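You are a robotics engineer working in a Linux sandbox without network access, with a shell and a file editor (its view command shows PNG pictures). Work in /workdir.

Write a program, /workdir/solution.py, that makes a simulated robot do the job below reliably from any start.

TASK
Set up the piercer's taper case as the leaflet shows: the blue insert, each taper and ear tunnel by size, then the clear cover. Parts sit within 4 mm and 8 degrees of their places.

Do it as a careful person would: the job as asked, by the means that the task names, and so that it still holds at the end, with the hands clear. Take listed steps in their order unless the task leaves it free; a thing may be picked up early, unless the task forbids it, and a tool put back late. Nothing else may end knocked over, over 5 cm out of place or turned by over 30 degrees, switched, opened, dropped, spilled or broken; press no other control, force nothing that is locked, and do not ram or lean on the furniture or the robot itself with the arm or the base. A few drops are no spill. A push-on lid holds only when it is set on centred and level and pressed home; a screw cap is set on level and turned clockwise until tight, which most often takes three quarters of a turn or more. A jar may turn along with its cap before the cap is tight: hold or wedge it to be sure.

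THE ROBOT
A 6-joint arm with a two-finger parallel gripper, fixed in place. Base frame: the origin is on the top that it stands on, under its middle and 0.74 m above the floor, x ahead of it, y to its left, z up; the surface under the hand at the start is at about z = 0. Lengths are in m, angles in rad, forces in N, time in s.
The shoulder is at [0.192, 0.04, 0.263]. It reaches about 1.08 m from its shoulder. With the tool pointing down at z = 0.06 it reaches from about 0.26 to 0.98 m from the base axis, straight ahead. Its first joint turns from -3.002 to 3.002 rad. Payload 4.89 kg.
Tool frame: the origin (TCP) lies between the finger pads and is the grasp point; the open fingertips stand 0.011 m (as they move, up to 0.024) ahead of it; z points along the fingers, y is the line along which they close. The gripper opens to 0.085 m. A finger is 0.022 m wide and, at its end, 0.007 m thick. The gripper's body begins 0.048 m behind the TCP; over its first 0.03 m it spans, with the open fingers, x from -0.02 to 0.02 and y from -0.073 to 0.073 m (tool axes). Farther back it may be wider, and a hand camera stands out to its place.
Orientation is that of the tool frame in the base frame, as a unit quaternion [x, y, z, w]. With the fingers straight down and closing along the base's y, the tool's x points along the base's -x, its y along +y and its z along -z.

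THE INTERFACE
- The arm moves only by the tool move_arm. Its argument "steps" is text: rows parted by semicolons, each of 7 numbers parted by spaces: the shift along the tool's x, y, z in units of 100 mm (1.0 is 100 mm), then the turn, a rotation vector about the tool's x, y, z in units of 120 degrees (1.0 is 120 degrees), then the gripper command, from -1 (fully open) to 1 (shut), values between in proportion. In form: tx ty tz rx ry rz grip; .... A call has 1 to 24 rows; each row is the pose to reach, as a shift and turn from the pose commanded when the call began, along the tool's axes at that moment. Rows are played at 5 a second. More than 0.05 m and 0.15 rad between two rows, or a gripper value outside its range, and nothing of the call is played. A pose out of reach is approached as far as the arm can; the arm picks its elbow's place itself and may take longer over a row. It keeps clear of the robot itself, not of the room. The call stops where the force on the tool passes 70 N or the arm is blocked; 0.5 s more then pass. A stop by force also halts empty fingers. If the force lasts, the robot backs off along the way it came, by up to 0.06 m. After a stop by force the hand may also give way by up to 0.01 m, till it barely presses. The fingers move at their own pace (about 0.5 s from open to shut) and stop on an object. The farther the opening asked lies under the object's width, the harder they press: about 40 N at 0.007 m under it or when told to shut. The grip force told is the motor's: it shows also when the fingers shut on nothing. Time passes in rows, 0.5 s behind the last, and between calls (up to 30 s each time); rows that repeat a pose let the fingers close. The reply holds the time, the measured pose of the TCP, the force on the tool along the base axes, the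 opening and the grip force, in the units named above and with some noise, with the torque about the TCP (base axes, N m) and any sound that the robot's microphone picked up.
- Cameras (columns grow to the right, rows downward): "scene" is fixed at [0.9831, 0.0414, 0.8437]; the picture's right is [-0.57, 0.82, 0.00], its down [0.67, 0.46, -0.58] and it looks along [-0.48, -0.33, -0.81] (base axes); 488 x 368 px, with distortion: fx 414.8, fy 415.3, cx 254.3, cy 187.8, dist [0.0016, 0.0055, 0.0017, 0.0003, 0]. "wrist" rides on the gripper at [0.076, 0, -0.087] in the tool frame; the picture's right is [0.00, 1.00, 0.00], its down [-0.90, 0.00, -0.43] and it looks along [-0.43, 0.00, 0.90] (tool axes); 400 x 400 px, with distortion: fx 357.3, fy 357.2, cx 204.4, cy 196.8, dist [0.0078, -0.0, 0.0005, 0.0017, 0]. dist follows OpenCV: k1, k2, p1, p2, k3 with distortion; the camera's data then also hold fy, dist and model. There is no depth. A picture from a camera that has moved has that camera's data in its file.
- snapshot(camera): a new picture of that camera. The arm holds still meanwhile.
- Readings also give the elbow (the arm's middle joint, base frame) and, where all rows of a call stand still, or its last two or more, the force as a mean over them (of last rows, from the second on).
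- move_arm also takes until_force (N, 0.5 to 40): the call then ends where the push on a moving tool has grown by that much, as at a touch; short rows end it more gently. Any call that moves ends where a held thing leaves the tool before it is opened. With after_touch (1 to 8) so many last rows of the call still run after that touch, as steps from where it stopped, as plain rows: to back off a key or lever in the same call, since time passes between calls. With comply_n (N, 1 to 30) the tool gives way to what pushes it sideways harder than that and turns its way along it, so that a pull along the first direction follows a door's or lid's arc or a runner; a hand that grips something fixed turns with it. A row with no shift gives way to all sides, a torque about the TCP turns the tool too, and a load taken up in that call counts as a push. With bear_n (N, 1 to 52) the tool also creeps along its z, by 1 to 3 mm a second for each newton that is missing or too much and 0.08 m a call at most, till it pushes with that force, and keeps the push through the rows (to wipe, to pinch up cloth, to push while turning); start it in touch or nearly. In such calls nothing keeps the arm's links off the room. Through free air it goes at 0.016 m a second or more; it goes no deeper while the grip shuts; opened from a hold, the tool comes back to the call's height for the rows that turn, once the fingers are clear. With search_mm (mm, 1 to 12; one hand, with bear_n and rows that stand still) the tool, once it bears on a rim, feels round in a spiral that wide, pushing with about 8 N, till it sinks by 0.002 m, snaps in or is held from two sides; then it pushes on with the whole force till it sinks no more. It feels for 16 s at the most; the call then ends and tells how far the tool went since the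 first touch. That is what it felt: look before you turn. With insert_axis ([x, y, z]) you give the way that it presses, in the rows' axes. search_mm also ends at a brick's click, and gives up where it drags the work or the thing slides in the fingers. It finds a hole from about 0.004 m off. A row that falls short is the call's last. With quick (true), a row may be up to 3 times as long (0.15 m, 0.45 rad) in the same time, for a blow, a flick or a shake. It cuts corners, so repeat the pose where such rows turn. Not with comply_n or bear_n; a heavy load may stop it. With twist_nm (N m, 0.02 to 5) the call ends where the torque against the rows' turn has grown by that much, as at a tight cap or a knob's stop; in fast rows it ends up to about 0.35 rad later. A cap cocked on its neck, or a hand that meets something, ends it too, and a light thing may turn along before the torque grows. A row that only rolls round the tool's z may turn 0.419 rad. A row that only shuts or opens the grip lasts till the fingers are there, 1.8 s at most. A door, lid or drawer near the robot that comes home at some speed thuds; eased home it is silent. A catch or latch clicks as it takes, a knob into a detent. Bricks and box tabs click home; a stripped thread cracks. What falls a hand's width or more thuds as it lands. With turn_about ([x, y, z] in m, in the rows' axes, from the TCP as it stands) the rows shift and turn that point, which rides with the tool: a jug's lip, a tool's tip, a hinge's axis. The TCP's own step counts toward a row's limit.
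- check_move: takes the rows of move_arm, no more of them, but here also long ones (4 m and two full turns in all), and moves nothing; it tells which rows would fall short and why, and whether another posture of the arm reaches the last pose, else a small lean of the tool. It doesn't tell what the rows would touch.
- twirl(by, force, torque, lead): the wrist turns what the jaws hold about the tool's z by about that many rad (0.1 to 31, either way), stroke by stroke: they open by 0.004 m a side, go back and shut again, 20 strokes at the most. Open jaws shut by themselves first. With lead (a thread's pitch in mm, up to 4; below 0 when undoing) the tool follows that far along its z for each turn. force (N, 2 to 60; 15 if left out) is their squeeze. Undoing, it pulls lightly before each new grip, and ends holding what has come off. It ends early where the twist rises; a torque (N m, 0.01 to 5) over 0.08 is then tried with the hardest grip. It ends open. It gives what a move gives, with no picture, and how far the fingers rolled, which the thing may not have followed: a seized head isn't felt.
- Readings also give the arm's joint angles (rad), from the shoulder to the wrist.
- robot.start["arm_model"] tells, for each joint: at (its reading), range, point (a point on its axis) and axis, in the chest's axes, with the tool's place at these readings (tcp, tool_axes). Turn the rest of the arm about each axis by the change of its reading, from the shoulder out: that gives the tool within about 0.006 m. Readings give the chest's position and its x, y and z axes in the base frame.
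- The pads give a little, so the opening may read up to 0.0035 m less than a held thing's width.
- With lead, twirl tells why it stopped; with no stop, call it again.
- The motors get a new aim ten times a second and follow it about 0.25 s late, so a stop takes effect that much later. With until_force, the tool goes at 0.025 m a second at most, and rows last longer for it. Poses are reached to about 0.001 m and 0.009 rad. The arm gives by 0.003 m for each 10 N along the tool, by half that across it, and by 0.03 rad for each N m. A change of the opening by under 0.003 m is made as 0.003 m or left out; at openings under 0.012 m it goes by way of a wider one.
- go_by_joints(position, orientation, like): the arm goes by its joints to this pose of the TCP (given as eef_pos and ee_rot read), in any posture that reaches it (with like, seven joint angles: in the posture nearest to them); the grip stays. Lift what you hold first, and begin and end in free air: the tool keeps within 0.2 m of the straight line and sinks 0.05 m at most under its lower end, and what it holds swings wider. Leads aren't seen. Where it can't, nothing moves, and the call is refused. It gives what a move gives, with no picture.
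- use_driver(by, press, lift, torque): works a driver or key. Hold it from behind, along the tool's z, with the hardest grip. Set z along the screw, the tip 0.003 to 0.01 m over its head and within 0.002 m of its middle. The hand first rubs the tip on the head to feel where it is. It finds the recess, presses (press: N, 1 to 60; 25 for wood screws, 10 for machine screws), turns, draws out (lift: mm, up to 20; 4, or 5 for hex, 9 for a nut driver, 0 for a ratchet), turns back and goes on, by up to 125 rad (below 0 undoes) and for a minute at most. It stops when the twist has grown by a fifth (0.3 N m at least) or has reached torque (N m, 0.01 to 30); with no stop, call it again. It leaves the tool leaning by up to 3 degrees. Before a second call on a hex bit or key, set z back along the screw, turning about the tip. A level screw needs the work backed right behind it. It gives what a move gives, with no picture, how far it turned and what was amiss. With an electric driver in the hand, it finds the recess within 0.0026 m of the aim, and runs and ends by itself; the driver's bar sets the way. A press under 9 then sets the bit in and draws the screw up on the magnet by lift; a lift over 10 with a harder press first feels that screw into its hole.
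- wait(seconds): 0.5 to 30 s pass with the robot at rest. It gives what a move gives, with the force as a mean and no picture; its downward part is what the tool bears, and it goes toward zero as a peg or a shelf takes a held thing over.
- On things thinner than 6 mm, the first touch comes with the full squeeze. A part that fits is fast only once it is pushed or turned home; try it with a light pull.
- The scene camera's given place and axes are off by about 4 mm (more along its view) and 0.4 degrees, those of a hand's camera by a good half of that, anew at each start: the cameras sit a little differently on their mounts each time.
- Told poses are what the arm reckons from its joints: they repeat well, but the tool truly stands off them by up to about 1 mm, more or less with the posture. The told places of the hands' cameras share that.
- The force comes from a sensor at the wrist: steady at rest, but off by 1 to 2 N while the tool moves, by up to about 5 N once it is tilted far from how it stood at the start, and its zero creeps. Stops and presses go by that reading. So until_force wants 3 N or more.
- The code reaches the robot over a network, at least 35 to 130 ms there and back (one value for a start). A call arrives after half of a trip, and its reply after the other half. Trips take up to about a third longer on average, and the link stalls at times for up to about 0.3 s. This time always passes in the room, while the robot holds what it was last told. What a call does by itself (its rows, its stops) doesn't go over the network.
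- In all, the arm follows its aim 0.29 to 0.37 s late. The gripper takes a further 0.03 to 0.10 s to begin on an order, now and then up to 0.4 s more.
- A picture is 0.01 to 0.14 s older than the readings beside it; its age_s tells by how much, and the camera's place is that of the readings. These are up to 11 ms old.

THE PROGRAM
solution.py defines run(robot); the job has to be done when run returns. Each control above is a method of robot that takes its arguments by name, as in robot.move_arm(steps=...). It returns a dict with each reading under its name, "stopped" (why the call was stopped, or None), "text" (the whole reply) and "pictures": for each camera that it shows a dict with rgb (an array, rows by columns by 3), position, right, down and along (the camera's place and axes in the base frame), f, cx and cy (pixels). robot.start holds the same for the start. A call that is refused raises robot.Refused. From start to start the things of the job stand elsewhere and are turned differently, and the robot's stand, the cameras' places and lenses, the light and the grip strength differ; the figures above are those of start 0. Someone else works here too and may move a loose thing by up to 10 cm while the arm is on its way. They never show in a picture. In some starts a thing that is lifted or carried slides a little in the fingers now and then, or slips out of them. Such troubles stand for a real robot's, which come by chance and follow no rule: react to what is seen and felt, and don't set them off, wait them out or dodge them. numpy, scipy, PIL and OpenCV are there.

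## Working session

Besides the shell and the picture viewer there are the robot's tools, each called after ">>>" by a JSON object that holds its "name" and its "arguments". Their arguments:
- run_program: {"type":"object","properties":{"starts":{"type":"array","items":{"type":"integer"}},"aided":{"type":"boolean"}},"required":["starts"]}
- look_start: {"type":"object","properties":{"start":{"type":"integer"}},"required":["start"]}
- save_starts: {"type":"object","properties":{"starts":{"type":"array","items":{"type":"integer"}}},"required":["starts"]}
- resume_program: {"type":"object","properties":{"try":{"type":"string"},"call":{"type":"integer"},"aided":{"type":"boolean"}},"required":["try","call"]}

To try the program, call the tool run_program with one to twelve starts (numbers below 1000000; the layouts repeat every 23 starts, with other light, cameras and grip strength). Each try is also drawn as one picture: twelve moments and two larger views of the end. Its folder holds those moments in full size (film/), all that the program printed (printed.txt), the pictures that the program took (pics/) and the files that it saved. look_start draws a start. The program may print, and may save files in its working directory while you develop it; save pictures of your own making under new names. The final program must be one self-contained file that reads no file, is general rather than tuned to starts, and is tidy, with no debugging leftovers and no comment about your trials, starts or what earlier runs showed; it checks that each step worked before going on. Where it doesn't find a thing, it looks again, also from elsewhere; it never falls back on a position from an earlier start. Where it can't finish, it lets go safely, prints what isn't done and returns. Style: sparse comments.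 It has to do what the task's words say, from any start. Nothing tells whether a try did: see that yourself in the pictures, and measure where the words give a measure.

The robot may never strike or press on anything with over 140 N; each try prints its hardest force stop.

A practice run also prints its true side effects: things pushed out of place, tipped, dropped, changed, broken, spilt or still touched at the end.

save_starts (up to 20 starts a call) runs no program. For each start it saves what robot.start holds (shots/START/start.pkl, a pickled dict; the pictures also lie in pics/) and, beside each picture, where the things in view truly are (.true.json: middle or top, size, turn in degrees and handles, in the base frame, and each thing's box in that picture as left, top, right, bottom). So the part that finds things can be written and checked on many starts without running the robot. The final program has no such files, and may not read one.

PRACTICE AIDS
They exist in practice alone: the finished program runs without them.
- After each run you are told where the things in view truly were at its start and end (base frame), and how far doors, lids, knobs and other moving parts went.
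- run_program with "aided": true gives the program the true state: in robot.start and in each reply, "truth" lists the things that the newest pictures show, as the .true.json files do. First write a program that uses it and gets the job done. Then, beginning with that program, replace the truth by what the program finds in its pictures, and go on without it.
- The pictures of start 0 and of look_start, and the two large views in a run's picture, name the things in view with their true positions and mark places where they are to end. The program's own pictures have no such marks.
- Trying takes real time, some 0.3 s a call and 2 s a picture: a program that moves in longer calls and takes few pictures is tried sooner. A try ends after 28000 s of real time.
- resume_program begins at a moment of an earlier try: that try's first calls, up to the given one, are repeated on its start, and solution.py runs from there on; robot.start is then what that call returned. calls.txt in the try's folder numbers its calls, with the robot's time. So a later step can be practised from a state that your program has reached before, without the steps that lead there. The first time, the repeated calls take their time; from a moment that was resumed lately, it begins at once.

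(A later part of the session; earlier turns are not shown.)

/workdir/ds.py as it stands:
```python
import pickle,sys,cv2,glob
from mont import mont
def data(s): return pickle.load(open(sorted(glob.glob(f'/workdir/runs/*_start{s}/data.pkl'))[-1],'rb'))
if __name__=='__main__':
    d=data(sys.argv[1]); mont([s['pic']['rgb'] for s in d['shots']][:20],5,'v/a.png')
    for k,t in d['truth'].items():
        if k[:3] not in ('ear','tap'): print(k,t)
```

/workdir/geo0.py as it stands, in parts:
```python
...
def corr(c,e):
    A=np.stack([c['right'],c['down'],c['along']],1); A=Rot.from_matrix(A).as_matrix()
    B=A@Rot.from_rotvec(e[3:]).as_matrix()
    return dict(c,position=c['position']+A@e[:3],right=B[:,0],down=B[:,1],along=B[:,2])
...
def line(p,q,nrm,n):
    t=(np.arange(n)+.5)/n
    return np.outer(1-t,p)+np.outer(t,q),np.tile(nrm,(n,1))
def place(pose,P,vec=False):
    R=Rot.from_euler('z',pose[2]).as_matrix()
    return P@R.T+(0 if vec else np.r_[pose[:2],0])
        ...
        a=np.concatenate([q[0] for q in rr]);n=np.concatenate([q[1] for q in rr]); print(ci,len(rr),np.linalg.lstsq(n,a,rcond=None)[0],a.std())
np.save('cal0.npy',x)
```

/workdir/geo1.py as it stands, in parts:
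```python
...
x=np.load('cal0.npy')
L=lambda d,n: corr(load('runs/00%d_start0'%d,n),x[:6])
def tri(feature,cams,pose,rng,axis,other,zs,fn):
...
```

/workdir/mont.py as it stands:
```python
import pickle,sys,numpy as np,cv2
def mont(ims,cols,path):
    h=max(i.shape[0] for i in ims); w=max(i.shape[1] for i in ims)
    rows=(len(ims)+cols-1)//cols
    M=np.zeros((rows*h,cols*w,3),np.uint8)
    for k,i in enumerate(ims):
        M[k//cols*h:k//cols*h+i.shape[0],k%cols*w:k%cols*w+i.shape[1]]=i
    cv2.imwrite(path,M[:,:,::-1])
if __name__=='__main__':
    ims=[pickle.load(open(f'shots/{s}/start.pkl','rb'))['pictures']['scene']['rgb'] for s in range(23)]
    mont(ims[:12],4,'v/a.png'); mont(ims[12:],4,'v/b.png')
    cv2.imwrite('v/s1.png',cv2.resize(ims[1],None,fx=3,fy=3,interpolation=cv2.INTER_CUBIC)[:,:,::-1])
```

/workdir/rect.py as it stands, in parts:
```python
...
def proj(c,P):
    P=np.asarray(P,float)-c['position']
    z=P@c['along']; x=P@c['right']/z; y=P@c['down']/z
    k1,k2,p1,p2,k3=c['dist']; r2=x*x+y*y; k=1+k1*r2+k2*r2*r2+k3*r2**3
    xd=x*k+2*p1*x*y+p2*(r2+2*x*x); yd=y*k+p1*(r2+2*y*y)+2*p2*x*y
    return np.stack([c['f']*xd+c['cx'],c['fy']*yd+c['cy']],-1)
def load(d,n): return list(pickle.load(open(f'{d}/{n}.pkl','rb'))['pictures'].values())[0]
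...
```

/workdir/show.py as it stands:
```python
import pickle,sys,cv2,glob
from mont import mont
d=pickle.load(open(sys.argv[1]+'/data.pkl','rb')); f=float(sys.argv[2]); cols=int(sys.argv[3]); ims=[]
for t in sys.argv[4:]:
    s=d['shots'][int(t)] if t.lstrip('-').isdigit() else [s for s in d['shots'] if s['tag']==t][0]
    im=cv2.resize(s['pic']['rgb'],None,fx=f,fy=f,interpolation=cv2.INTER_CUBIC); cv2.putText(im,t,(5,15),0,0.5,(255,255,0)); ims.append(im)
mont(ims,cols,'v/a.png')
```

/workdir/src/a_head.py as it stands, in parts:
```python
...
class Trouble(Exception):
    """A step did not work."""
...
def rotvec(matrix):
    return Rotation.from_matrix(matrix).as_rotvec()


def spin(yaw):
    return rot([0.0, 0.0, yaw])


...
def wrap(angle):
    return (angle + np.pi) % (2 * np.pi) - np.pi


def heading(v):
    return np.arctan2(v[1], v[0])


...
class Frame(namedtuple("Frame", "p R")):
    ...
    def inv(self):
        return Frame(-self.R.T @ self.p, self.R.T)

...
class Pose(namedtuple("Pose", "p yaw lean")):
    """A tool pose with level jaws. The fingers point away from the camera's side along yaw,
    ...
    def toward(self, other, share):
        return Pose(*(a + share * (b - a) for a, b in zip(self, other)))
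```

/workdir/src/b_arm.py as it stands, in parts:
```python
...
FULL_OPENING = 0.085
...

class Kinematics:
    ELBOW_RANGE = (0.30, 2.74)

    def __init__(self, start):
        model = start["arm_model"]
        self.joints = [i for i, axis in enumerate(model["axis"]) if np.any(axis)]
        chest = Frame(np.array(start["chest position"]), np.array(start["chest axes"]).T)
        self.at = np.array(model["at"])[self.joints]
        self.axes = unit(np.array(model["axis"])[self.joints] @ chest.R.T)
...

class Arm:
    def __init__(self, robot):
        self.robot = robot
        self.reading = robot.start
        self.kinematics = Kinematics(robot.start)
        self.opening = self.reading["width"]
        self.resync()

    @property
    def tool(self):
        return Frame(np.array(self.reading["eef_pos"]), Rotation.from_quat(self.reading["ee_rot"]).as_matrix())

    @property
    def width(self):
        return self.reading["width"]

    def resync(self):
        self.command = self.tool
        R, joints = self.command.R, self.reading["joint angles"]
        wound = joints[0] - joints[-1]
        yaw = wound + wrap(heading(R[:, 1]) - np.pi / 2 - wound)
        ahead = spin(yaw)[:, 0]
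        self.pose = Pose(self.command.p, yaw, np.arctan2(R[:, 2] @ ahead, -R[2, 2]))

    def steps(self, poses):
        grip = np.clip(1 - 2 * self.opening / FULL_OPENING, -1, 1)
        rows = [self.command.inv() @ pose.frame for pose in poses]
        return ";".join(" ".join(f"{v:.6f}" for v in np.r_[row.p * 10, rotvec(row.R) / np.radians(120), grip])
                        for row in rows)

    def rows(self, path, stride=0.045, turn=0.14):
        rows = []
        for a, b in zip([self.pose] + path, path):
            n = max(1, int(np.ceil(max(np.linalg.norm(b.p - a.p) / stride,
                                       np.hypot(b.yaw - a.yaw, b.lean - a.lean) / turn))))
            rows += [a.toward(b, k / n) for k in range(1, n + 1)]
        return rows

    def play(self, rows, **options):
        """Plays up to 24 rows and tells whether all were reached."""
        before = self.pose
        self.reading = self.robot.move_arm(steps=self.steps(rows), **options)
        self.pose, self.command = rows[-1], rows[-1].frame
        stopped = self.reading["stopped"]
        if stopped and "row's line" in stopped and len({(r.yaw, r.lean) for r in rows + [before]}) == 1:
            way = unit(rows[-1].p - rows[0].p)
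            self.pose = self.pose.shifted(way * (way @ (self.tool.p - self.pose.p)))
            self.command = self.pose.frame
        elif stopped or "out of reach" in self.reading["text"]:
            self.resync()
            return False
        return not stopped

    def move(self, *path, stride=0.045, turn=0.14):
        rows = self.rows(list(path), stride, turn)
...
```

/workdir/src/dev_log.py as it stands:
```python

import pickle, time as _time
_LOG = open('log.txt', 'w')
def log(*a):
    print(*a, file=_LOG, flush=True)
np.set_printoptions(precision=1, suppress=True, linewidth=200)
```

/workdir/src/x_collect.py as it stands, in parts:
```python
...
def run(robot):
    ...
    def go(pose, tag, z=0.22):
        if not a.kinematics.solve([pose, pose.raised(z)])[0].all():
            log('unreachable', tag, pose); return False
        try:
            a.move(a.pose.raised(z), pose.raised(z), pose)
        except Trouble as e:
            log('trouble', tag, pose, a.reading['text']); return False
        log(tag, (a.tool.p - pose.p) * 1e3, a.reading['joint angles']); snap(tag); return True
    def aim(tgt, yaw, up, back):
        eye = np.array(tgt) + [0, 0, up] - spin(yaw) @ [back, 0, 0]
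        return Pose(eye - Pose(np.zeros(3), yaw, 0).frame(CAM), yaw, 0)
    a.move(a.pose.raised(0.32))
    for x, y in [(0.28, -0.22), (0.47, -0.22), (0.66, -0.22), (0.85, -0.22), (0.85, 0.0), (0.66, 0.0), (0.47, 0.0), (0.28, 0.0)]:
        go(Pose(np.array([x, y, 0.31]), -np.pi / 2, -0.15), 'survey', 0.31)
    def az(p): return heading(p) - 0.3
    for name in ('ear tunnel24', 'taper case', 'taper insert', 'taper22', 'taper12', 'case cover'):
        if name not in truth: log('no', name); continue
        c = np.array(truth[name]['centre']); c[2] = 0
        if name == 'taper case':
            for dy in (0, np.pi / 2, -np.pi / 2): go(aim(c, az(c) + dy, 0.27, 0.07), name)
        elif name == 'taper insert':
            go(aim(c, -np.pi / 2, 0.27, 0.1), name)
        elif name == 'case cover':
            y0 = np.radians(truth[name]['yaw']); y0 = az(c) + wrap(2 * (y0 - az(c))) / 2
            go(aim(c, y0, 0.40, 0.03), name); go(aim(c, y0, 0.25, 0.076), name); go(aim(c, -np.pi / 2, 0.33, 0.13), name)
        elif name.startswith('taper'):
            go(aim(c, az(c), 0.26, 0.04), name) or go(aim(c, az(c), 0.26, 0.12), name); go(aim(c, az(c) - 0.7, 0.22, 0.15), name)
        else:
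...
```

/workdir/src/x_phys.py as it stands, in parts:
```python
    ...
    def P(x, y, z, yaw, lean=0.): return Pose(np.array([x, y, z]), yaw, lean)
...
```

View /workdir/v/a.png

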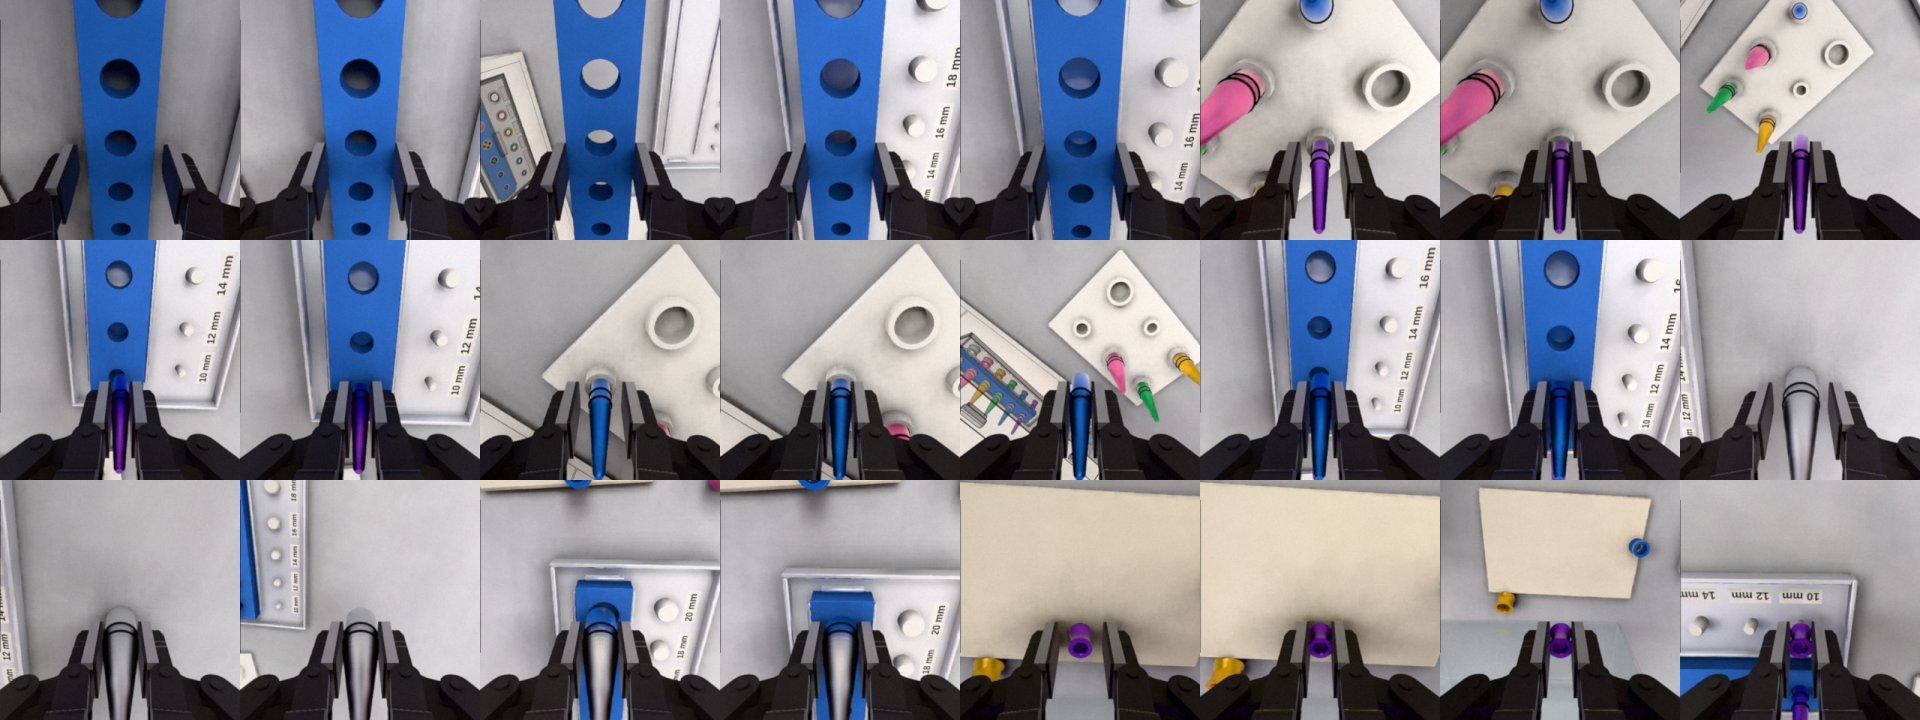

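```bash
cd /workdir; cat > geo2.py <<'E'
from rect import *
from mont import mont
src=open('geo0.py').read().split('cams=')[0]; exec(src)
x=np.load('cal0.npy')
L=lambda d,n: corr(load('runs/00%d_start0'%d,n),x[:6])
names=[(5,'cal0'),(5,'cal3'),(5,'cal5'),(5,'cal7'),(4,'case1'),(4,'case2'),(4,'ins'),(5,'cal4'),(5,'cal8'),(4,'steel')]
def section(axis,rng,others,res=0.00008):
    # for every view: intensity as a function of (across, z); rays are lines, true features are where views agree
    out=[]
    for d,n in names:
        c=L(d,n); u=np.arange(*rng,res); z=np.arange(0.016,0.002,-res); acc=0; cnt=0
        for o in others:
            U,Z=np.meshgrid(u,z); P=np.stack([U,0*U+o,Z] if axis==0 else [0*U+o,U,Z],-1)
            m=proj(c,place(x[9:12],P.reshape(-1,3)).reshape(P.shape)).astype(np.float32)
            if m.min()<3 or m.max()>396 or (m[...,1].max()>250 and abs(m[...,0]-204).max()>120): continue
            acc=acc+cv2.remap(c['rgb'].astype(np.float32).mean(2),m[...,0].copy(),m[...,1].copy(),cv2.INTER_CUBIC); cnt+=1
        if cnt:
            a=acc/cnt; g=abs(cv2.Sobel(cv2.GaussianBlur(a,(0,0),1.5),cv2.CV_32F,1,0)); out.append(np.sqrt(g/g.max()))
    a=np.mean(out,0); a=np.dstack([(a/a.max())**1.5*255]*3).astype(np.uint8)
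    for k in range(-130,131):
        X=int(round((k*.001-rng[0])/res)); cv2.line(a,(X,0),(X,12 if k%5==0 else 5),(255,255,0))
        if k%5==0: cv2.putText(a,str(k),(X-10,26),0,0.4,(255,255,0))
    for k in (4,8,14): Y=int((0.016-k*.001)/res); cv2.line(a,(0,Y),(15,Y),(255,0,0))
    return cv2.resize(a,None,fx=1.5,fy=1.5)
o=np.arange(-.04,.04,.008)
ims=[section(1,(-.064,-.040),o+0.0),section(1,(-.012,.012),o),section(1,(.037,.061),o)]
o=np.arange(.014,.030,.002)
ims+=[section(0,(-.126,-.102),o),section(0,(.102,.126),o)]
mont(ims,3,'v/a.png')
E
python3 geo2.py
```

```text
(no output)
```

View /workdir/v/a.png

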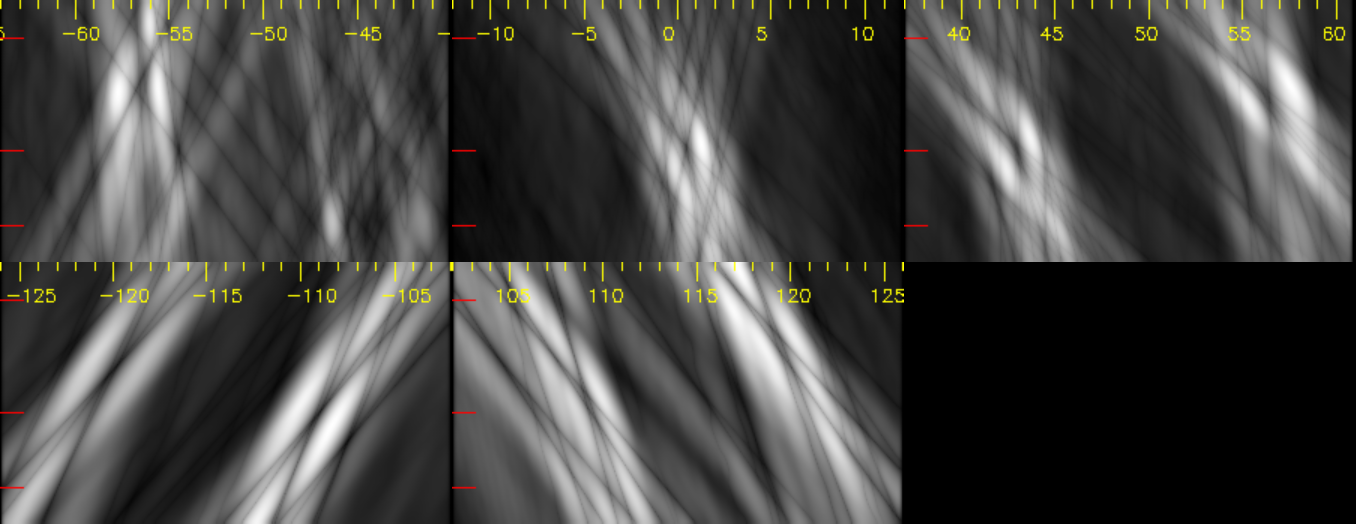

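```bash
cd /workdir; python3 - <<'E'
s=open('src/b_arm.py').read()
s=s[:s.index('class Arm:')]+'''class Arm:
    def __init__(self, robot):
        self.robot = robot
        self.kinematics = Kinematics(robot.start)
        self.opening = robot.start["width"]
        self.read(robot.start)

    def read(self, reading):
        self.reading, self.width = reading, reading["width"]
        self.tool = Frame(np.array(reading["eef_pos"]), Rotation.from_quat(reading["ee_rot"]).as_matrix())

    @property
    def pose(self):
        p, R = self.tool
        joints = self.reading["joint angles"]
        wound = joints[0] - joints[-1]
        yaw = wound + wrap(heading(R[:, 1]) - np.pi / 2 - wound)
        return Pose(p, yaw, np.arctan2(R[:, 2] @ spin(yaw)[:, 0], -R[2, 2]))

    def play(self, frames, **options):
        """Plays up to 24 rows; gives why they were not all reached, or None."""
        grip = np.clip(1 - 2 * self.opening / FULL_OPENING, -1, 1)
        rows = [self.tool.inv() @ frame for frame in frames]
        steps = ";".join(" ".join(f"{v:.6f}" for v in np.r_[row.p * 10, rotvec(row.R) / np.radians(120), grip])
                         for row in rows)
        self.read(self.robot.move_arm(steps=steps, **options))
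        return self.reading["stopped"] or ("out of reach" if "out of reach" in self.reading["text"] else None)

    def move(self, *path, stride=0.044, turn=0.135):
        rows = [pose.frame for pose in between([self.pose, *path], stride, turn)]
        for i in range(0, len(rows), 23):
            batch = rows[i:i + 23]
            why = self.play(batch + batch[-1:])
            if why:
                raise Trouble(why)

    def feel(self, pose, force, stride=0.002):
        """Goes toward a pose and tells whether it touched something on the way."""
        stride = max(stride, np.linalg.norm(pose.p - self.tool.p) / 22)
        rows = [row.frame for row in between([self.pose, pose], stride, 0.135)]
        return self.play(rows + rows[-1:], until_force=force) is not None

    def set_opening(self, opening):
        self.opening = opening
        self.play([self.tool] * 3)

'''
s=s.replace('class Kinematics:','''def between(path, stride, turn):
    poses = []
    for a, b in zip(path, path[1:]):
        n = max(np.linalg.norm(b.p - a.p) / stride, np.hypot(b.yaw - a.yaw, b.lean - a.lean) / turn)
        n = max(1, int(np.ceil(n)))
        poses += [a.toward(b, k / n) for k in range(1, n + 1)]
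    return poses


class Kinematics:''')
open('src/b_arm.py','w').write(s)
s=open('src/x_collect.py').read()
a=s.index("    for x, y in [(0.28"); b=s.index("    def az(p)")
s=s[:a]+'''    S=[(x,-0.27,-np.pi/2,-0.15) for x in (0.22,0.38,0.54,0.70,0.85)]+[(0.87,-0.27,0,-0.05),(0.89,-0.07,0,-0.05)]+[(x,-0.07,-np.pi/2,-0.15) for x in (0.86,0.72,0.58,0.44,0.30)]
    for x, y, yaw, lean in S:
        go(Pose(np.array([x, y, 0.31 if x<0.86 else 0.28]), yaw, lean), 'survey', 0.28)
'''+s[b:]
s=s.replace("for dy in (0, np.pi / 2, -np.pi / 2): go(aim(c, az(c) + dy, 0.27, 0.07), name)","for dy, z in ((-2.4, 0.15), (-0.8, 0.15), (0.8, 0.15), (2.4, 0.15), (2.4, 0.09)): go(Pose(c + [0, 0, z], az(c) + dy, 0.), name, 0.15 if dy > -2 else 0.22)")
open('src/x_collect.py','w').write(s)
E
cat src/a_head.py src/dev_log.py src/b_arm.py src/x_collect.py > solution.py
```

```text
(no output)
```

>>> {"name": "run_program", "arguments": {"starts": [46,47,50,51,55,58,62,64,66,61], "aided": true}}

```text
start 46: the program ran to its end; ended at 95 s after 60 calls; force stops 0; side effects: none; picture: runs/008_start46/film.png
truly, at the start (base frame, m): taper case middle [0.568, -0.205, 0.007], turned 174.0 degrees; taper insert middle [0.554, -0.331, 0.008], turned 173.0 degrees; taper middle [0.826, -0.278, 0.041], turned 180.0 degrees; ear tunnel middle [0.316, -0.253, 0.014], turned 177.0 degrees; taper middle [0.77, -0.336, 0.042], turned 180.0 degrees; ear tunnel middle [0.391, -0.222, 0.014], turned 112.0 degrees; taper middle [0.882, -0.336, 0.044], turned 180.0 degrees; taper middle [0.882, -0.278, 0.045], turned 180.0 degrees; ear tunnel middle [0.253, -0.284, 0.011], turned -114.0 degrees; taper middle [0.826, -0.336, 0.047], turned 180.0 degrees; taper middle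 [0.607, -0.085, 0.042], turned 74.0 degrees; case cover middle [0.27, -0.367, 0.058], turned 179.0 degrees
truly, at the end (base frame, m): taper case middle [0.568, -0.205, 0.007], turned 174.0 degrees; taper insert middle [0.554, -0.331, 0.008], turned 173.0 degrees; taper middle [0.826, -0.278, 0.041], turned 180.0 degrees; ear tunnel middle [0.316, -0.253, 0.014], turned 177.0 degrees; taper middle [0.77, -0.336, 0.042], turned 180.0 degrees; ear tunnel middle [0.391, -0.222, 0.014], turned 112.0 degrees; taper middle [0.882, -0.336, 0.044], turned 180.0 degrees; ear tunnel middle [0.256, -0.073, 0.008], turned -42.0 degrees; taper middle [0.882, -0.278, 0.045], turned 180.0 degrees; ear tunnel middle [0.253, -0.284, 0.011], turned -114.0 degrees; taper middle [0.826, -0.336, 0.047], turned 180.0 degrees; ear tunnel middle [0.398, -0.136, 0.008], turned -43.0 degrees; taper middle [0.607, -0.085, 0.042], turned 74.0 degrees; ear tunnel middle [0.431, -0.056, 0.008], turned -114.0 degrees; case cover middle [0.27, -0.367, 0.058], turned 179.0 degrees; drip board middle [0.317, -0.226, 0.003], turned 177.0 degrees

start 47: the program ran to its end; ended at 98 s after 68 calls; force stops 0; side effects: none; picture: runs/008_start47/film.png
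truly, at the start (base frame, m): taper case middle [0.609, -0.06, 0.007], turned 108.0 degrees; taper insert middle [0.621, -0.286, 0.008], turned -169.0 degrees; taper middle [0.812, -0.14, 0.041], turned -179.0 degrees; ear tunnel middle [0.341, -0.169, 0.014], turned -160.0 degrees; taper middle [0.758, -0.199, 0.042], turned -179.0 degrees; ear tunnel middle [0.419, -0.096, 0.007], turned 103.0 degrees; taper middle [0.869, -0.196, 0.044], turned -179.0 degrees; ear tunnel middle [0.282, -0.166, 0.014], turned 156.0 degrees; taper middle [0.868, -0.138, 0.045], turned -179.0 degrees; ear tunnel middle [0.313, -0.227, 0.009], turned -168.0 degrees; taper middle [0.814, -0.198, 0.047], turned -179.0 degrees; ear tunnel middle [0.422, -0.175, 0.011], turned -67.0 degrees; taper middle [0.742, -0.052, 0.042], turned -178.0 degrees; ear tunnel middle [0.417, 0.065, 0.008], turned 105.0 degrees; case cover middle [0.332, -0.328, 0.058], turned 166.0 degrees; drying rack middle [0.813, -0.169, 0.009], turned -179.0 degrees
truly, at the end (base frame, m): taper case middle [0.609, -0.06, 0.007], turned 108.0 degrees; taper insert middle [0.621, -0.286, 0.008], turned -169.0 degrees; taper middle [0.812, -0.14, 0.041], turned -179.0 degrees; ear tunnel middle [0.341, -0.169, 0.014], turned -160.0 degrees; taper middle [0.758, -0.199, 0.042], turned -179.0 degrees; ear tunnel middle [0.419, -0.096, 0.007], turned 103.0 degrees; taper middle [0.869, -0.196, 0.044], turned -179.0 degrees; ear tunnel middle [0.282, -0.166, 0.014], turned 156.0 degrees; taper middle [0.868, -0.138, 0.045], turned -179.0 degrees; ear tunnel middle [0.313, -0.227, 0.009], turned -168.0 degrees; taper middle [0.814, -0.198, 0.047], turned -179.0 degrees; ear tunnel middle [0.422, -0.175, 0.011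], turned -67.0 degrees; taper middle [0.742, -0.052, 0.042], turned -178.0 degrees; ear tunnel middle [0.417, 0.065, 0.008], turned 105.0 degrees; case cover middle [0.332, -0.328, 0.058], turned 166.0 degrees; drip board middle [0.332, -0.144, 0.003], turned -160.0 degrees

start 50: the program ran to its end; ended at 89 s after 56 calls; force stops 0; side effects: none; picture: runs/008_start50/film.png
truly, at the start (base frame, m): taper case middle [0.695, -0.147, 0.007], turned 91.0 degrees; taper insert middle [0.717, -0.351, 0.008], turned -24.0 degrees; taper middle [0.936, -0.112, 0.041], turned -156.0 degrees; ear tunnel middle [0.446, -0.303, 0.008], turned -1.0 degrees; taper middle [0.908, -0.188, 0.042], turned -156.0 degrees; ear tunnel middle [0.517, -0.188, 0.014], turned 80.0 degrees; taper middle [1.011, -0.142, 0.044], turned -156.0 degrees; ear tunnel middle [0.416, -0.096, 0.014], turned 112.0 degrees; taper middle [0.987, -0.089, 0.045], turned -156.0 degrees; ear tunnel middle [0.351, -0.292, 0.008], turned 68.0 degrees; taper middle [0.959, -0.165, 0.047], turned -156.0 degrees; ear tunnel middle [0.517, -0.312, 0.008], turned -42.0 degrees; taper middle [0.885, -0.135, 0.048], turned -156.0 degrees; ear tunnel middle [0.467, -0.128, 0.014], turned -19.0 degrees; case cover middle [0.425, -0.406, 0.058], turned 0.0 degrees; drip board middle [0.443, -0.159, 0.003], turned 152.0 degrees
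truly, at the end (base frame, m): taper case middle [0.695, -0.147, 0.007], turned 91.0 degrees; taper insert middle [0.717, -0.351, 0.008], turned -24.0 degrees; taper middle [0.936, -0.112, 0.041], turned -156.0 degrees; ear tunnel middle [0.446, -0.303, 0.008], turned -1.0 degrees; taper middle [0.908, -0.188, 0.042], turned -156.0 degrees; ear tunnel middle [0.517, -0.188, 0.014], turned 80.0 degrees; taper middle [1.011, -0.142, 0.044], turned -156.0 degrees; ear tunnel middle [0.416, -0.096, 0.014], turned 112.0 degrees; taper middle [0.987, -0.089, 0.045], turned -156.0 degrees; ear tunnel middle [0.351, -0.292, 0.008], turned 68.0 degrees; taper middle [0.959, -0.165, 0.047], turned -156.0 degrees; ear tunnel middle [0.517, -0.312, 0.008], turned -42.0 degrees; taper middle [0.885, -0.135, 0.048], turned -156.0 degrees; ear tunnel middle [0.467, -0.128, 0.014], turned -19.0 degrees; case cover middle [0.425, -0.406, 0.058], turned 0.0 degrees; drip board middle [0.443, -0.159, 0.003], turned 152.0 degrees

start 51: the program ran to its end; ended at 95 s after 64 calls; force stops 0; side effects: none; picture: runs/008_start51/film.png
truly, at the start (base frame, m): taper case middle [0.604, -0.132, 0.007], turned 139.0 degrees; taper insert middle [0.603, -0.328, 0.008], turned 178.0 degrees; taper middle [0.851, -0.23, 0.041], turned -173.0 degrees; ear tunnel middle [0.311, -0.252, 0.014], turned 28.0 degrees; taper middle [0.803, -0.294, 0.042], turned -173.0 degrees; ear tunnel middle [0.441, -0.134, 0.008], turned 66.0 degrees; taper middle [0.914, -0.28, 0.044], turned -173.0 degrees; ear tunnel middle [0.309, -0.049, 0.008], turned -150.0 degrees; taper middle [0.906, -0.222, 0.045], turned -173.0 degrees; ear tunnel middle [0.235, -0.254, 0.009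], turned -97.0 degrees; taper middle [0.858, -0.287, 0.047], turned -173.0 degrees; ear tunnel middle [0.422, -0.248, 0.011], turned -98.0 degrees; taper middle [0.824, -0.084, 0.042], turned 50.0 degrees; ear tunnel middle [0.365, -0.135, 0.008], turned 180.0 degrees; case cover middle [0.326, -0.379, 0.058], turned 11.0 degrees
truly, at the end (base frame, m): taper case middle [0.604, -0.132, 0.007], turned 139.0 degrees; taper insert middle [0.603, -0.328, 0.008], turned 178.0 degrees; taper middle [0.851, -0.23, 0.041], turned -173.0 degrees; ear tunnel middle [0.311, -0.252, 0.014], turned 28.0 degrees; taper middle [0.803, -0.294, 0.042], turned -173.0 degrees; ear tunnel middle [0.441, -0.134, 0.008], turned 66.0 degrees; taper middle [0.914, -0.28, 0.044], turned -173.0 degrees; ear tunnel middle [0.309, -0.049, 0.008], turned -150.0 degrees; taper middle [0.906, -0.222, 0.045], turned -173.0 degrees; taper middle [0.858, -0.287, 0.047], turned -173.0 degrees; ear tunnel middle [0.422, -0.248, 0.011], turned -98.0 degrees; taper middle [0.824, -0.084, 0.042], turned 50.0 degrees; ear tunnel middle [0.365, -0.135, 0.008], turned 180.0 degrees; case cover middle [0.326, -0.379, 0.058], turned 11.0 degrees; drip board middle [0.334, -0.224, 0.003], turned 179.0 degrees; twine reel middle [0.24, -0.56, 0.03], turned 130.0 degrees

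start 55: the program ran to its end; ended at 91 s after 56 calls; force stops 0; side effects: none; picture: runs/008_start55/film.png
truly, at the start (base frame, m): taper case middle [0.643, -0.197, 0.007], turned 62.0 degrees; taper insert middle [0.657, -0.39, 0.008], turned -173.0 degrees; taper middle [0.889, -0.219, 0.041], turned 160.0 degrees; ear tunnel middle [0.389, -0.227, 0.014], turned 178.0 degrees; taper middle [0.816, -0.253, 0.042], turned 160.0 degrees; ear tunnel middle [0.522, -0.01, 0.008], turned -101.0 degrees; taper middle [0.921, -0.293, 0.044], turned 160.0 degrees; ear tunnel middle [0.344, -0.166, 0.014], turned -172.0 degrees; taper middle [0.942, -0.238, 0.045], turned 160.0 degrees; ear tunnel middle [0.335, -0.225, 0.014], turned 178.0 degrees; taper middle [0.869, -0.273, 0.047], turned 160.0 degrees; ear tunnel middle [0.469, -0.211, 0.014], turned 172.0 degrees; taper middle [0.886, -0.105, 0.011], turned 163.0 degrees; ear tunnel middle [0.472, -0.015, 0.008], turned 83.0 degrees; case cover middle [0.366, -0.362, 0.058], turned 168.0 degrees; drip board middle [0.39, -0.2, 0.003], turned 178.0 degrees
truly, at the end (base frame, m): taper case middle [0.643, -0.197, 0.007], turned 62.0 degrees; taper insert middle [0.657, -0.39, 0.008], turned -173.0 degrees; taper middle [0.889, -0.219, 0.041], turned 160.0 degrees; ear tunnel middle [0.389, -0.227, 0.014], turned 178.0 degrees; taper middle [0.816, -0.253, 0.042], turned 160.0 degrees; ear tunnel middle [0.522, -0.01, 0.008], turned -101.0 degrees; taper middle [0.921, -0.293, 0.044], turned 160.0 degrees; ear tunnel middle [0.344, -0.166, 0.014], turned -172.0 degrees; taper middle [0.942, -0.238, 0.045], turned 160.0 degrees; ear tunnel middle [0.335, -0.225, 0.014],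 turned 178.0 degrees; taper middle [0.869, -0.273, 0.047], turned 160.0 degrees; ear tunnel middle [0.469, -0.211, 0.014], turned 172.0 degrees; taper middle [0.886, -0.105, 0.011], turned 163.0 degrees; ear tunnel middle [0.472, -0.015, 0.008], turned 83.0 degrees; case cover middle [0.366, -0.362, 0.058], turned 168.0 degrees; drip board middle [0.39, -0.2, 0.003], turned 178.0 degrees

start 58: the program ran to its end; ended at 78 s after 52 calls; force stops 0; side effects: none; picture: runs/008_start58/film.png
truly, at the start (base frame, m): taper case middle [0.521, -0.085, 0.007], turned -106.0 degrees; taper insert middle [0.501, -0.294, 0.008], turned -171.0 degrees; taper middle [0.76, -0.251, 0.041], turned -170.0 degrees; ear tunnel middle [0.27, -0.262, 0.014], turned -19.0 degrees; taper middle [0.715, -0.317, 0.042], turned -170.0 degrees; ear tunnel middle [0.398, -0.041, 0.008], turned -96.0 degrees; taper middle [0.825, -0.298, 0.044], turned -170.0 degrees; ear tunnel middle [0.125, -0.276, 0.008], turned -7.0 degrees; taper middle [0.815, -0.241, 0.045], turned -170.0 degrees; ear tunnel middle [0.236, -0.284, 0.014], turned -164.0 degrees; taper middle [0.77, -0.308, 0.047], turned -170.0 degrees; ear tunnel middle [0.34, -0.253, 0.014], turned -164.0 degrees; taper middle [0.678, -0.058, 0.042], turned -126.0 degrees; ear tunnel middle [0.273, -0.069, 0.008], turned 176.0 degrees; case cover middle [0.294, -0.452, 0.058], turned -88.0 degrees; drip board middle [0.28, -0.242, 0.003], turned -164.0 degrees
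truly, at the end (base frame, m): taper case middle [0.521, -0.085, 0.007], turned -106.0 degrees; taper insert middle [0.501, -0.294, 0.008], turned -171.0 degrees; taper middle [0.76, -0.251, 0.041], turned -170.0 degrees; ear tunnel middle [0.27, -0.262, 0.014], turned -19.0 degrees; taper middle [0.715, -0.317, 0.042], turned -170.0 degrees; ear tunnel middle [0.398, -0.041, 0.008], turned -96.0 degrees; taper middle [0.825, -0.298, 0.044], turned -170.0 degrees; ear tunnel middle [0.125, -0.276, 0.008], turned -7.0 degrees; taper middle [0.815, -0.241, 0.045], turned -170.0 degrees; ear tunnel middle [0.236, -0.284, 0.014], turned -164.0 degrees; taper middle [0.77, -0.308, 0.047], turned -170.0 degrees; ear tunnel middle [0.34, -0.253, 0.014], turned -164.0 degrees; taper middle [0.678, -0.058, 0.042], turned -126.0 degrees; ear tunnel middle [0.273, -0.069, 0.008], turned 176.0 degrees; case cover middle [0.294, -0.452, 0.058], turned -88.0 degrees; drip board middle [0.28, -0.242, 0.003], turned -164.0 degrees

start 62: the program ran to its end; ended at 91 s after 60 calls; force stops 0; side effects: none; picture: runs/008_start62/film.png
truly, at the start (base frame, m): taper case middle [0.564, -0.111, 0.007], turned -89.0 degrees; taper insert middle [0.585, -0.341, 0.008], turned 168.0 degrees; taper middle [0.858, -0.296, 0.041], turned 157.0 degrees; ear tunnel middle [0.35, -0.189, 0.014], turned 76.0 degrees; taper middle [0.784, -0.327, 0.042], turned 157.0 degrees; ear tunnel middle [0.383, -0.079, 0.007], turned 0.0 degrees; taper middle [0.887, -0.371, 0.044], turned 157.0 degrees; ear tunnel middle [0.306, -0.272, 0.008], turned -12.0 degrees; taper middle [0.909, -0.318, 0.045], turned 157.0 degrees; ear tunnel middle [0.288, -0.161, 0.014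], turned 46.0 degrees; taper middle [0.835, -0.349, 0.047], turned 157.0 degrees; ear tunnel middle [0.415, -0.177, 0.014], turned 176.0 degrees; taper middle [0.733, -0.122, 0.042], turned 28.0 degrees; ear tunnel middle [0.351, -0.088, 0.013], turned -149.0 degrees; case cover middle [0.309, -0.367, 0.058], turned 1.0 degrees; twine reel middle [0.24, -0.56, 0.03], turned 130.0 degrees
truly, at the end (base frame, m): taper case middle [0.564, -0.111, 0.007], turned -89.0 degrees; taper insert middle [0.585, -0.341, 0.008], turned 168.0 degrees; taper middle [0.858, -0.296, 0.041], turned 157.0 degrees; ear tunnel middle [0.35, -0.189, 0.014], turned 76.0 degrees; taper middle [0.784, -0.327, 0.042], turned 157.0 degrees; ear tunnel middle [0.383, -0.079, 0.007], turned 0.0 degrees; taper middle [0.887, -0.371, 0.044], turned 157.0 degrees; ear tunnel middle [0.306, -0.272, 0.008], turned -12.0 degrees; taper middle [0.909, -0.318, 0.045], turned 157.0 degrees; ear tunnel middle [0.288, -0.161, 0.014], turned 46.0 degrees; taper middle [0.835, -0.349, 0.047], turned 157.0 degrees; ear tunnel middle [0.415, -0.177, 0.014], turned 176.0 degrees; taper middle [0.733, -0.122, 0.042], turned 28.0 degrees; ear tunnel middle [0.351, -0.088, 0.013], turned -149.0 degrees; case cover middle [0.309, -0.367, 0.058], turned 1.0 degrees; drip board middle [0.363, -0.146, 0.003], turned 176.0 degrees

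start 64: the program ran to its end; ended at 100 s after 68 calls; force stops 0; side effects: none; picture: runs/008_start64/film.png
truly, at the start (base frame, m): taper case middle [0.709, -0.142, 0.007], turned 1.0 degrees; taper insert middle [0.687, -0.3, 0.008], turned -176.0 degrees; taper middle [0.944, -0.213, 0.041], turned 179.0 degrees; ear tunnel middle [0.562, -0.201, 0.008], turned 158.0 degrees; taper middle [0.887, -0.27, 0.042], turned 179.0 degrees; ear tunnel middle [0.533, -0.272, 0.008], turned -163.0 degrees; taper middle [0.999, -0.272, 0.044], turned 179.0 degrees; ear tunnel middle [0.34, -0.066, 0.008], turned 20.0 degrees; taper middle [1.0, -0.214, 0.045], turned 179.0 degrees; ear tunnel middle [0.379, -0.197, 0.011], turned 19.0 degrees; taper middle [0.943, -0.271, 0.047], turned 179.0 degrees; ear tunnel middle [0.47, -0.199, 0.011], turned -171.0 degrees; taper middle [0.926, -0.112, 0.042], turned -3.0 degrees; ear tunnel middle [0.403, -0.146, 0.014], turned -121.0 degrees; case cover middle [0.421, -0.386, 0.058], turned -13.0 degrees; drip board middle [0.421, -0.138, 0.003], turned 178.0 degrees
truly, at the end (base frame, m): taper case middle [0.709, -0.142, 0.007], turned 1.0 degrees; taper insert middle [0.687, -0.3, 0.008], turned -176.0 degrees; taper middle [0.944, -0.213, 0.041], turned 179.0 degrees; ear tunnel middle [0.562, -0.201, 0.008], turned 158.0 degrees; taper middle [0.887, -0.27, 0.042], turned 179.0 degrees; ear tunnel middle [0.533, -0.272, 0.008], turned -163.0 degrees; taper middle [0.999, -0.272, 0.044], turned 179.0 degrees; ear tunnel middle [0.34, -0.066, 0.008], turned 20.0 degrees; taper middle [1.0, -0.214, 0.045], turned 179.0 degrees; ear tunnel middle [0.379, -0.197, 0.011], turned 19.0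 degrees; taper middle [0.943, -0.271, 0.047], turned 179.0 degrees; ear tunnel middle [0.47, -0.199, 0.011], turned -171.0 degrees; taper middle [0.926, -0.112, 0.042], turned -3.0 degrees; ear tunnel middle [0.403, -0.146, 0.014], turned -121.0 degrees; case cover middle [0.421, -0.386, 0.058], turned -13.0 degrees; drip board middle [0.421, -0.138, 0.003], turned 178.0 degrees

start 66: the program ran to its end; ended at 85 s after 56 calls; force stops 0; side effects: none; picture: runs/008_start66/film.png
truly, at the start (base frame, m): taper case middle [0.497, -0.137, 0.007], turned -83.0 degrees; taper insert middle [0.493, -0.33, 0.008], turned 169.0 degrees; taper middle [0.802, -0.242, 0.041], turned 143.0 degrees; ear tunnel middle [0.198, -0.279, 0.014], turned -167.0 degrees; taper middle [0.722, -0.255, 0.042], turned 143.0 degrees; ear tunnel middle [0.366, -0.132, 0.008], turned -16.0 degrees; taper middle [0.811, -0.322, 0.044], turned 143.0 degrees; ear tunnel middle [0.174, -0.218, 0.011], turned -1.0 degrees; taper middle [0.847, -0.276, 0.045], turned 143.0 degrees; ear tunnel middle [0.136, -0.287, 0.008], turned 145.0 degrees; taper middle [0.767, -0.288, 0.047], turned 143.0 degrees; ear tunnel middle [0.304, -0.255, 0.014], turned -94.0 degrees; taper middle [0.6, -0.034, 0.042], turned 64.0 degrees; ear tunnel middle [0.251, -0.194, 0.012], turned -156.0 degrees; case cover middle [0.248, -0.42, 0.058], turned -179.0 degrees; twine reel middle [0.14, -0.56, 0.03], turned 130.0 degrees
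truly, at the end (base frame, m): taper case middle [0.497, -0.137, 0.007], turned -83.0 degrees; taper insert middle [0.493, -0.33, 0.008], turned 169.0 degrees; taper middle [0.802, -0.242, 0.041], turned 143.0 degrees; ear tunnel middle [0.198, -0.279, 0.014], turned -167.0 degrees; taper middle [0.722, -0.255, 0.042], turned 143.0 degrees; ear tunnel middle [0.366, -0.132, 0.008], turned -16.0 degrees; taper middle [0.811, -0.322, 0.044], turned 143.0 degrees; ear tunnel middle [0.174, -0.218, 0.011], turned -1.0 degrees; taper middle [0.847, -0.276, 0.045], turned 143.0 degrees; ear tunnel middle [0.136, -0.287, 0.008], turned 145.0 degrees; taper middle [0.767, -0.288, 0.047], turned 143.0 degrees; ear tunnel middle [0.304, -0.255, 0.014], turned -94.0 degrees; taper middle [0.6, -0.034, 0.042], turned 64.0 degrees; ear tunnel middle [0.251, -0.194, 0.012], turned -156.0 degrees; case cover middle [0.248, -0.42, 0.058], turned -179.0 degrees; drip board middle [0.262, -0.252, 0.003], turned 178.0 degrees

start 61: the program ran to its end; ended at 95 s after 60 calls; force stops 0; side effects: none; picture: runs/008_start61/film.png
truly, at the start (base frame, m): taper case middle [0.616, -0.164, 0.007], turned 92.0 degrees; taper insert middle [0.646, -0.329, 0.008], turned 0.0 degrees; taper middle [0.932, -0.19, 0.041], turned 177.0 degrees; ear tunnel middle [0.509, -0.282, 0.008], turned 39.0 degrees; taper middle [0.873, -0.244, 0.042], turned 177.0 degrees; ear tunnel middle [0.497, -0.163, 0.01], turned -23.0 degrees; taper middle [0.984, -0.251, 0.044], turned 177.0 degrees; ear tunnel middle [0.31, -0.299, 0.008], turned 54.0 degrees; taper middle [0.988, -0.193, 0.045], turned 177.0 degrees; ear tunnel middle [0.385, -0.255, 0.014], turned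 -94.0 degrees; taper middle [0.928, -0.248, 0.047], turned 177.0 degrees; ear tunnel middle [0.473, -0.211, 0.014], turned -58.0 degrees; taper middle [0.843, -0.126, 0.042], turned 117.0 degrees; ear tunnel middle [0.41, -0.146, 0.012], turned 113.0 degrees; case cover middle [0.443, -0.464, 0.058], turned 93.0 degrees
truly, at the end (base frame, m): taper case middle [0.616, -0.164, 0.007], turned 92.0 degrees; taper insert middle [0.646, -0.329, 0.008], turned 0.0 degrees; taper middle [0.932, -0.19, 0.041], turned 177.0 degrees; ear tunnel middle [0.509, -0.282, 0.008], turned 39.0 degrees; taper middle [0.873, -0.244, 0.042], turned 177.0 degrees; ear tunnel middle [0.497, -0.163, 0.01], turned -23.0 degrees; taper middle [0.984, -0.251, 0.044], turned 177.0 degrees; ear tunnel middle [0.31, -0.299, 0.008], turned 54.0 degrees; taper middle [0.988, -0.193, 0.045], turned 177.0 degrees; ear tunnel middle [0.385, -0.255, 0.014], turned -94.0 degrees; taper middle [0.928, -0.248, 0.047], turned 177.0 degrees; ear tunnel middle [0.473, -0.211, 0.014], turned -58.0 degrees; taper middle [0.843, -0.126, 0.042], turned 117.0 degrees; ear tunnel middle [0.41, -0.146, 0.012], turned 113.0 degrees; case cover middle [0.443, -0.464, 0.058], turned 93.0 degrees; drip board middle [0.411, -0.206, 0.003], turned -174.0 degrees
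```

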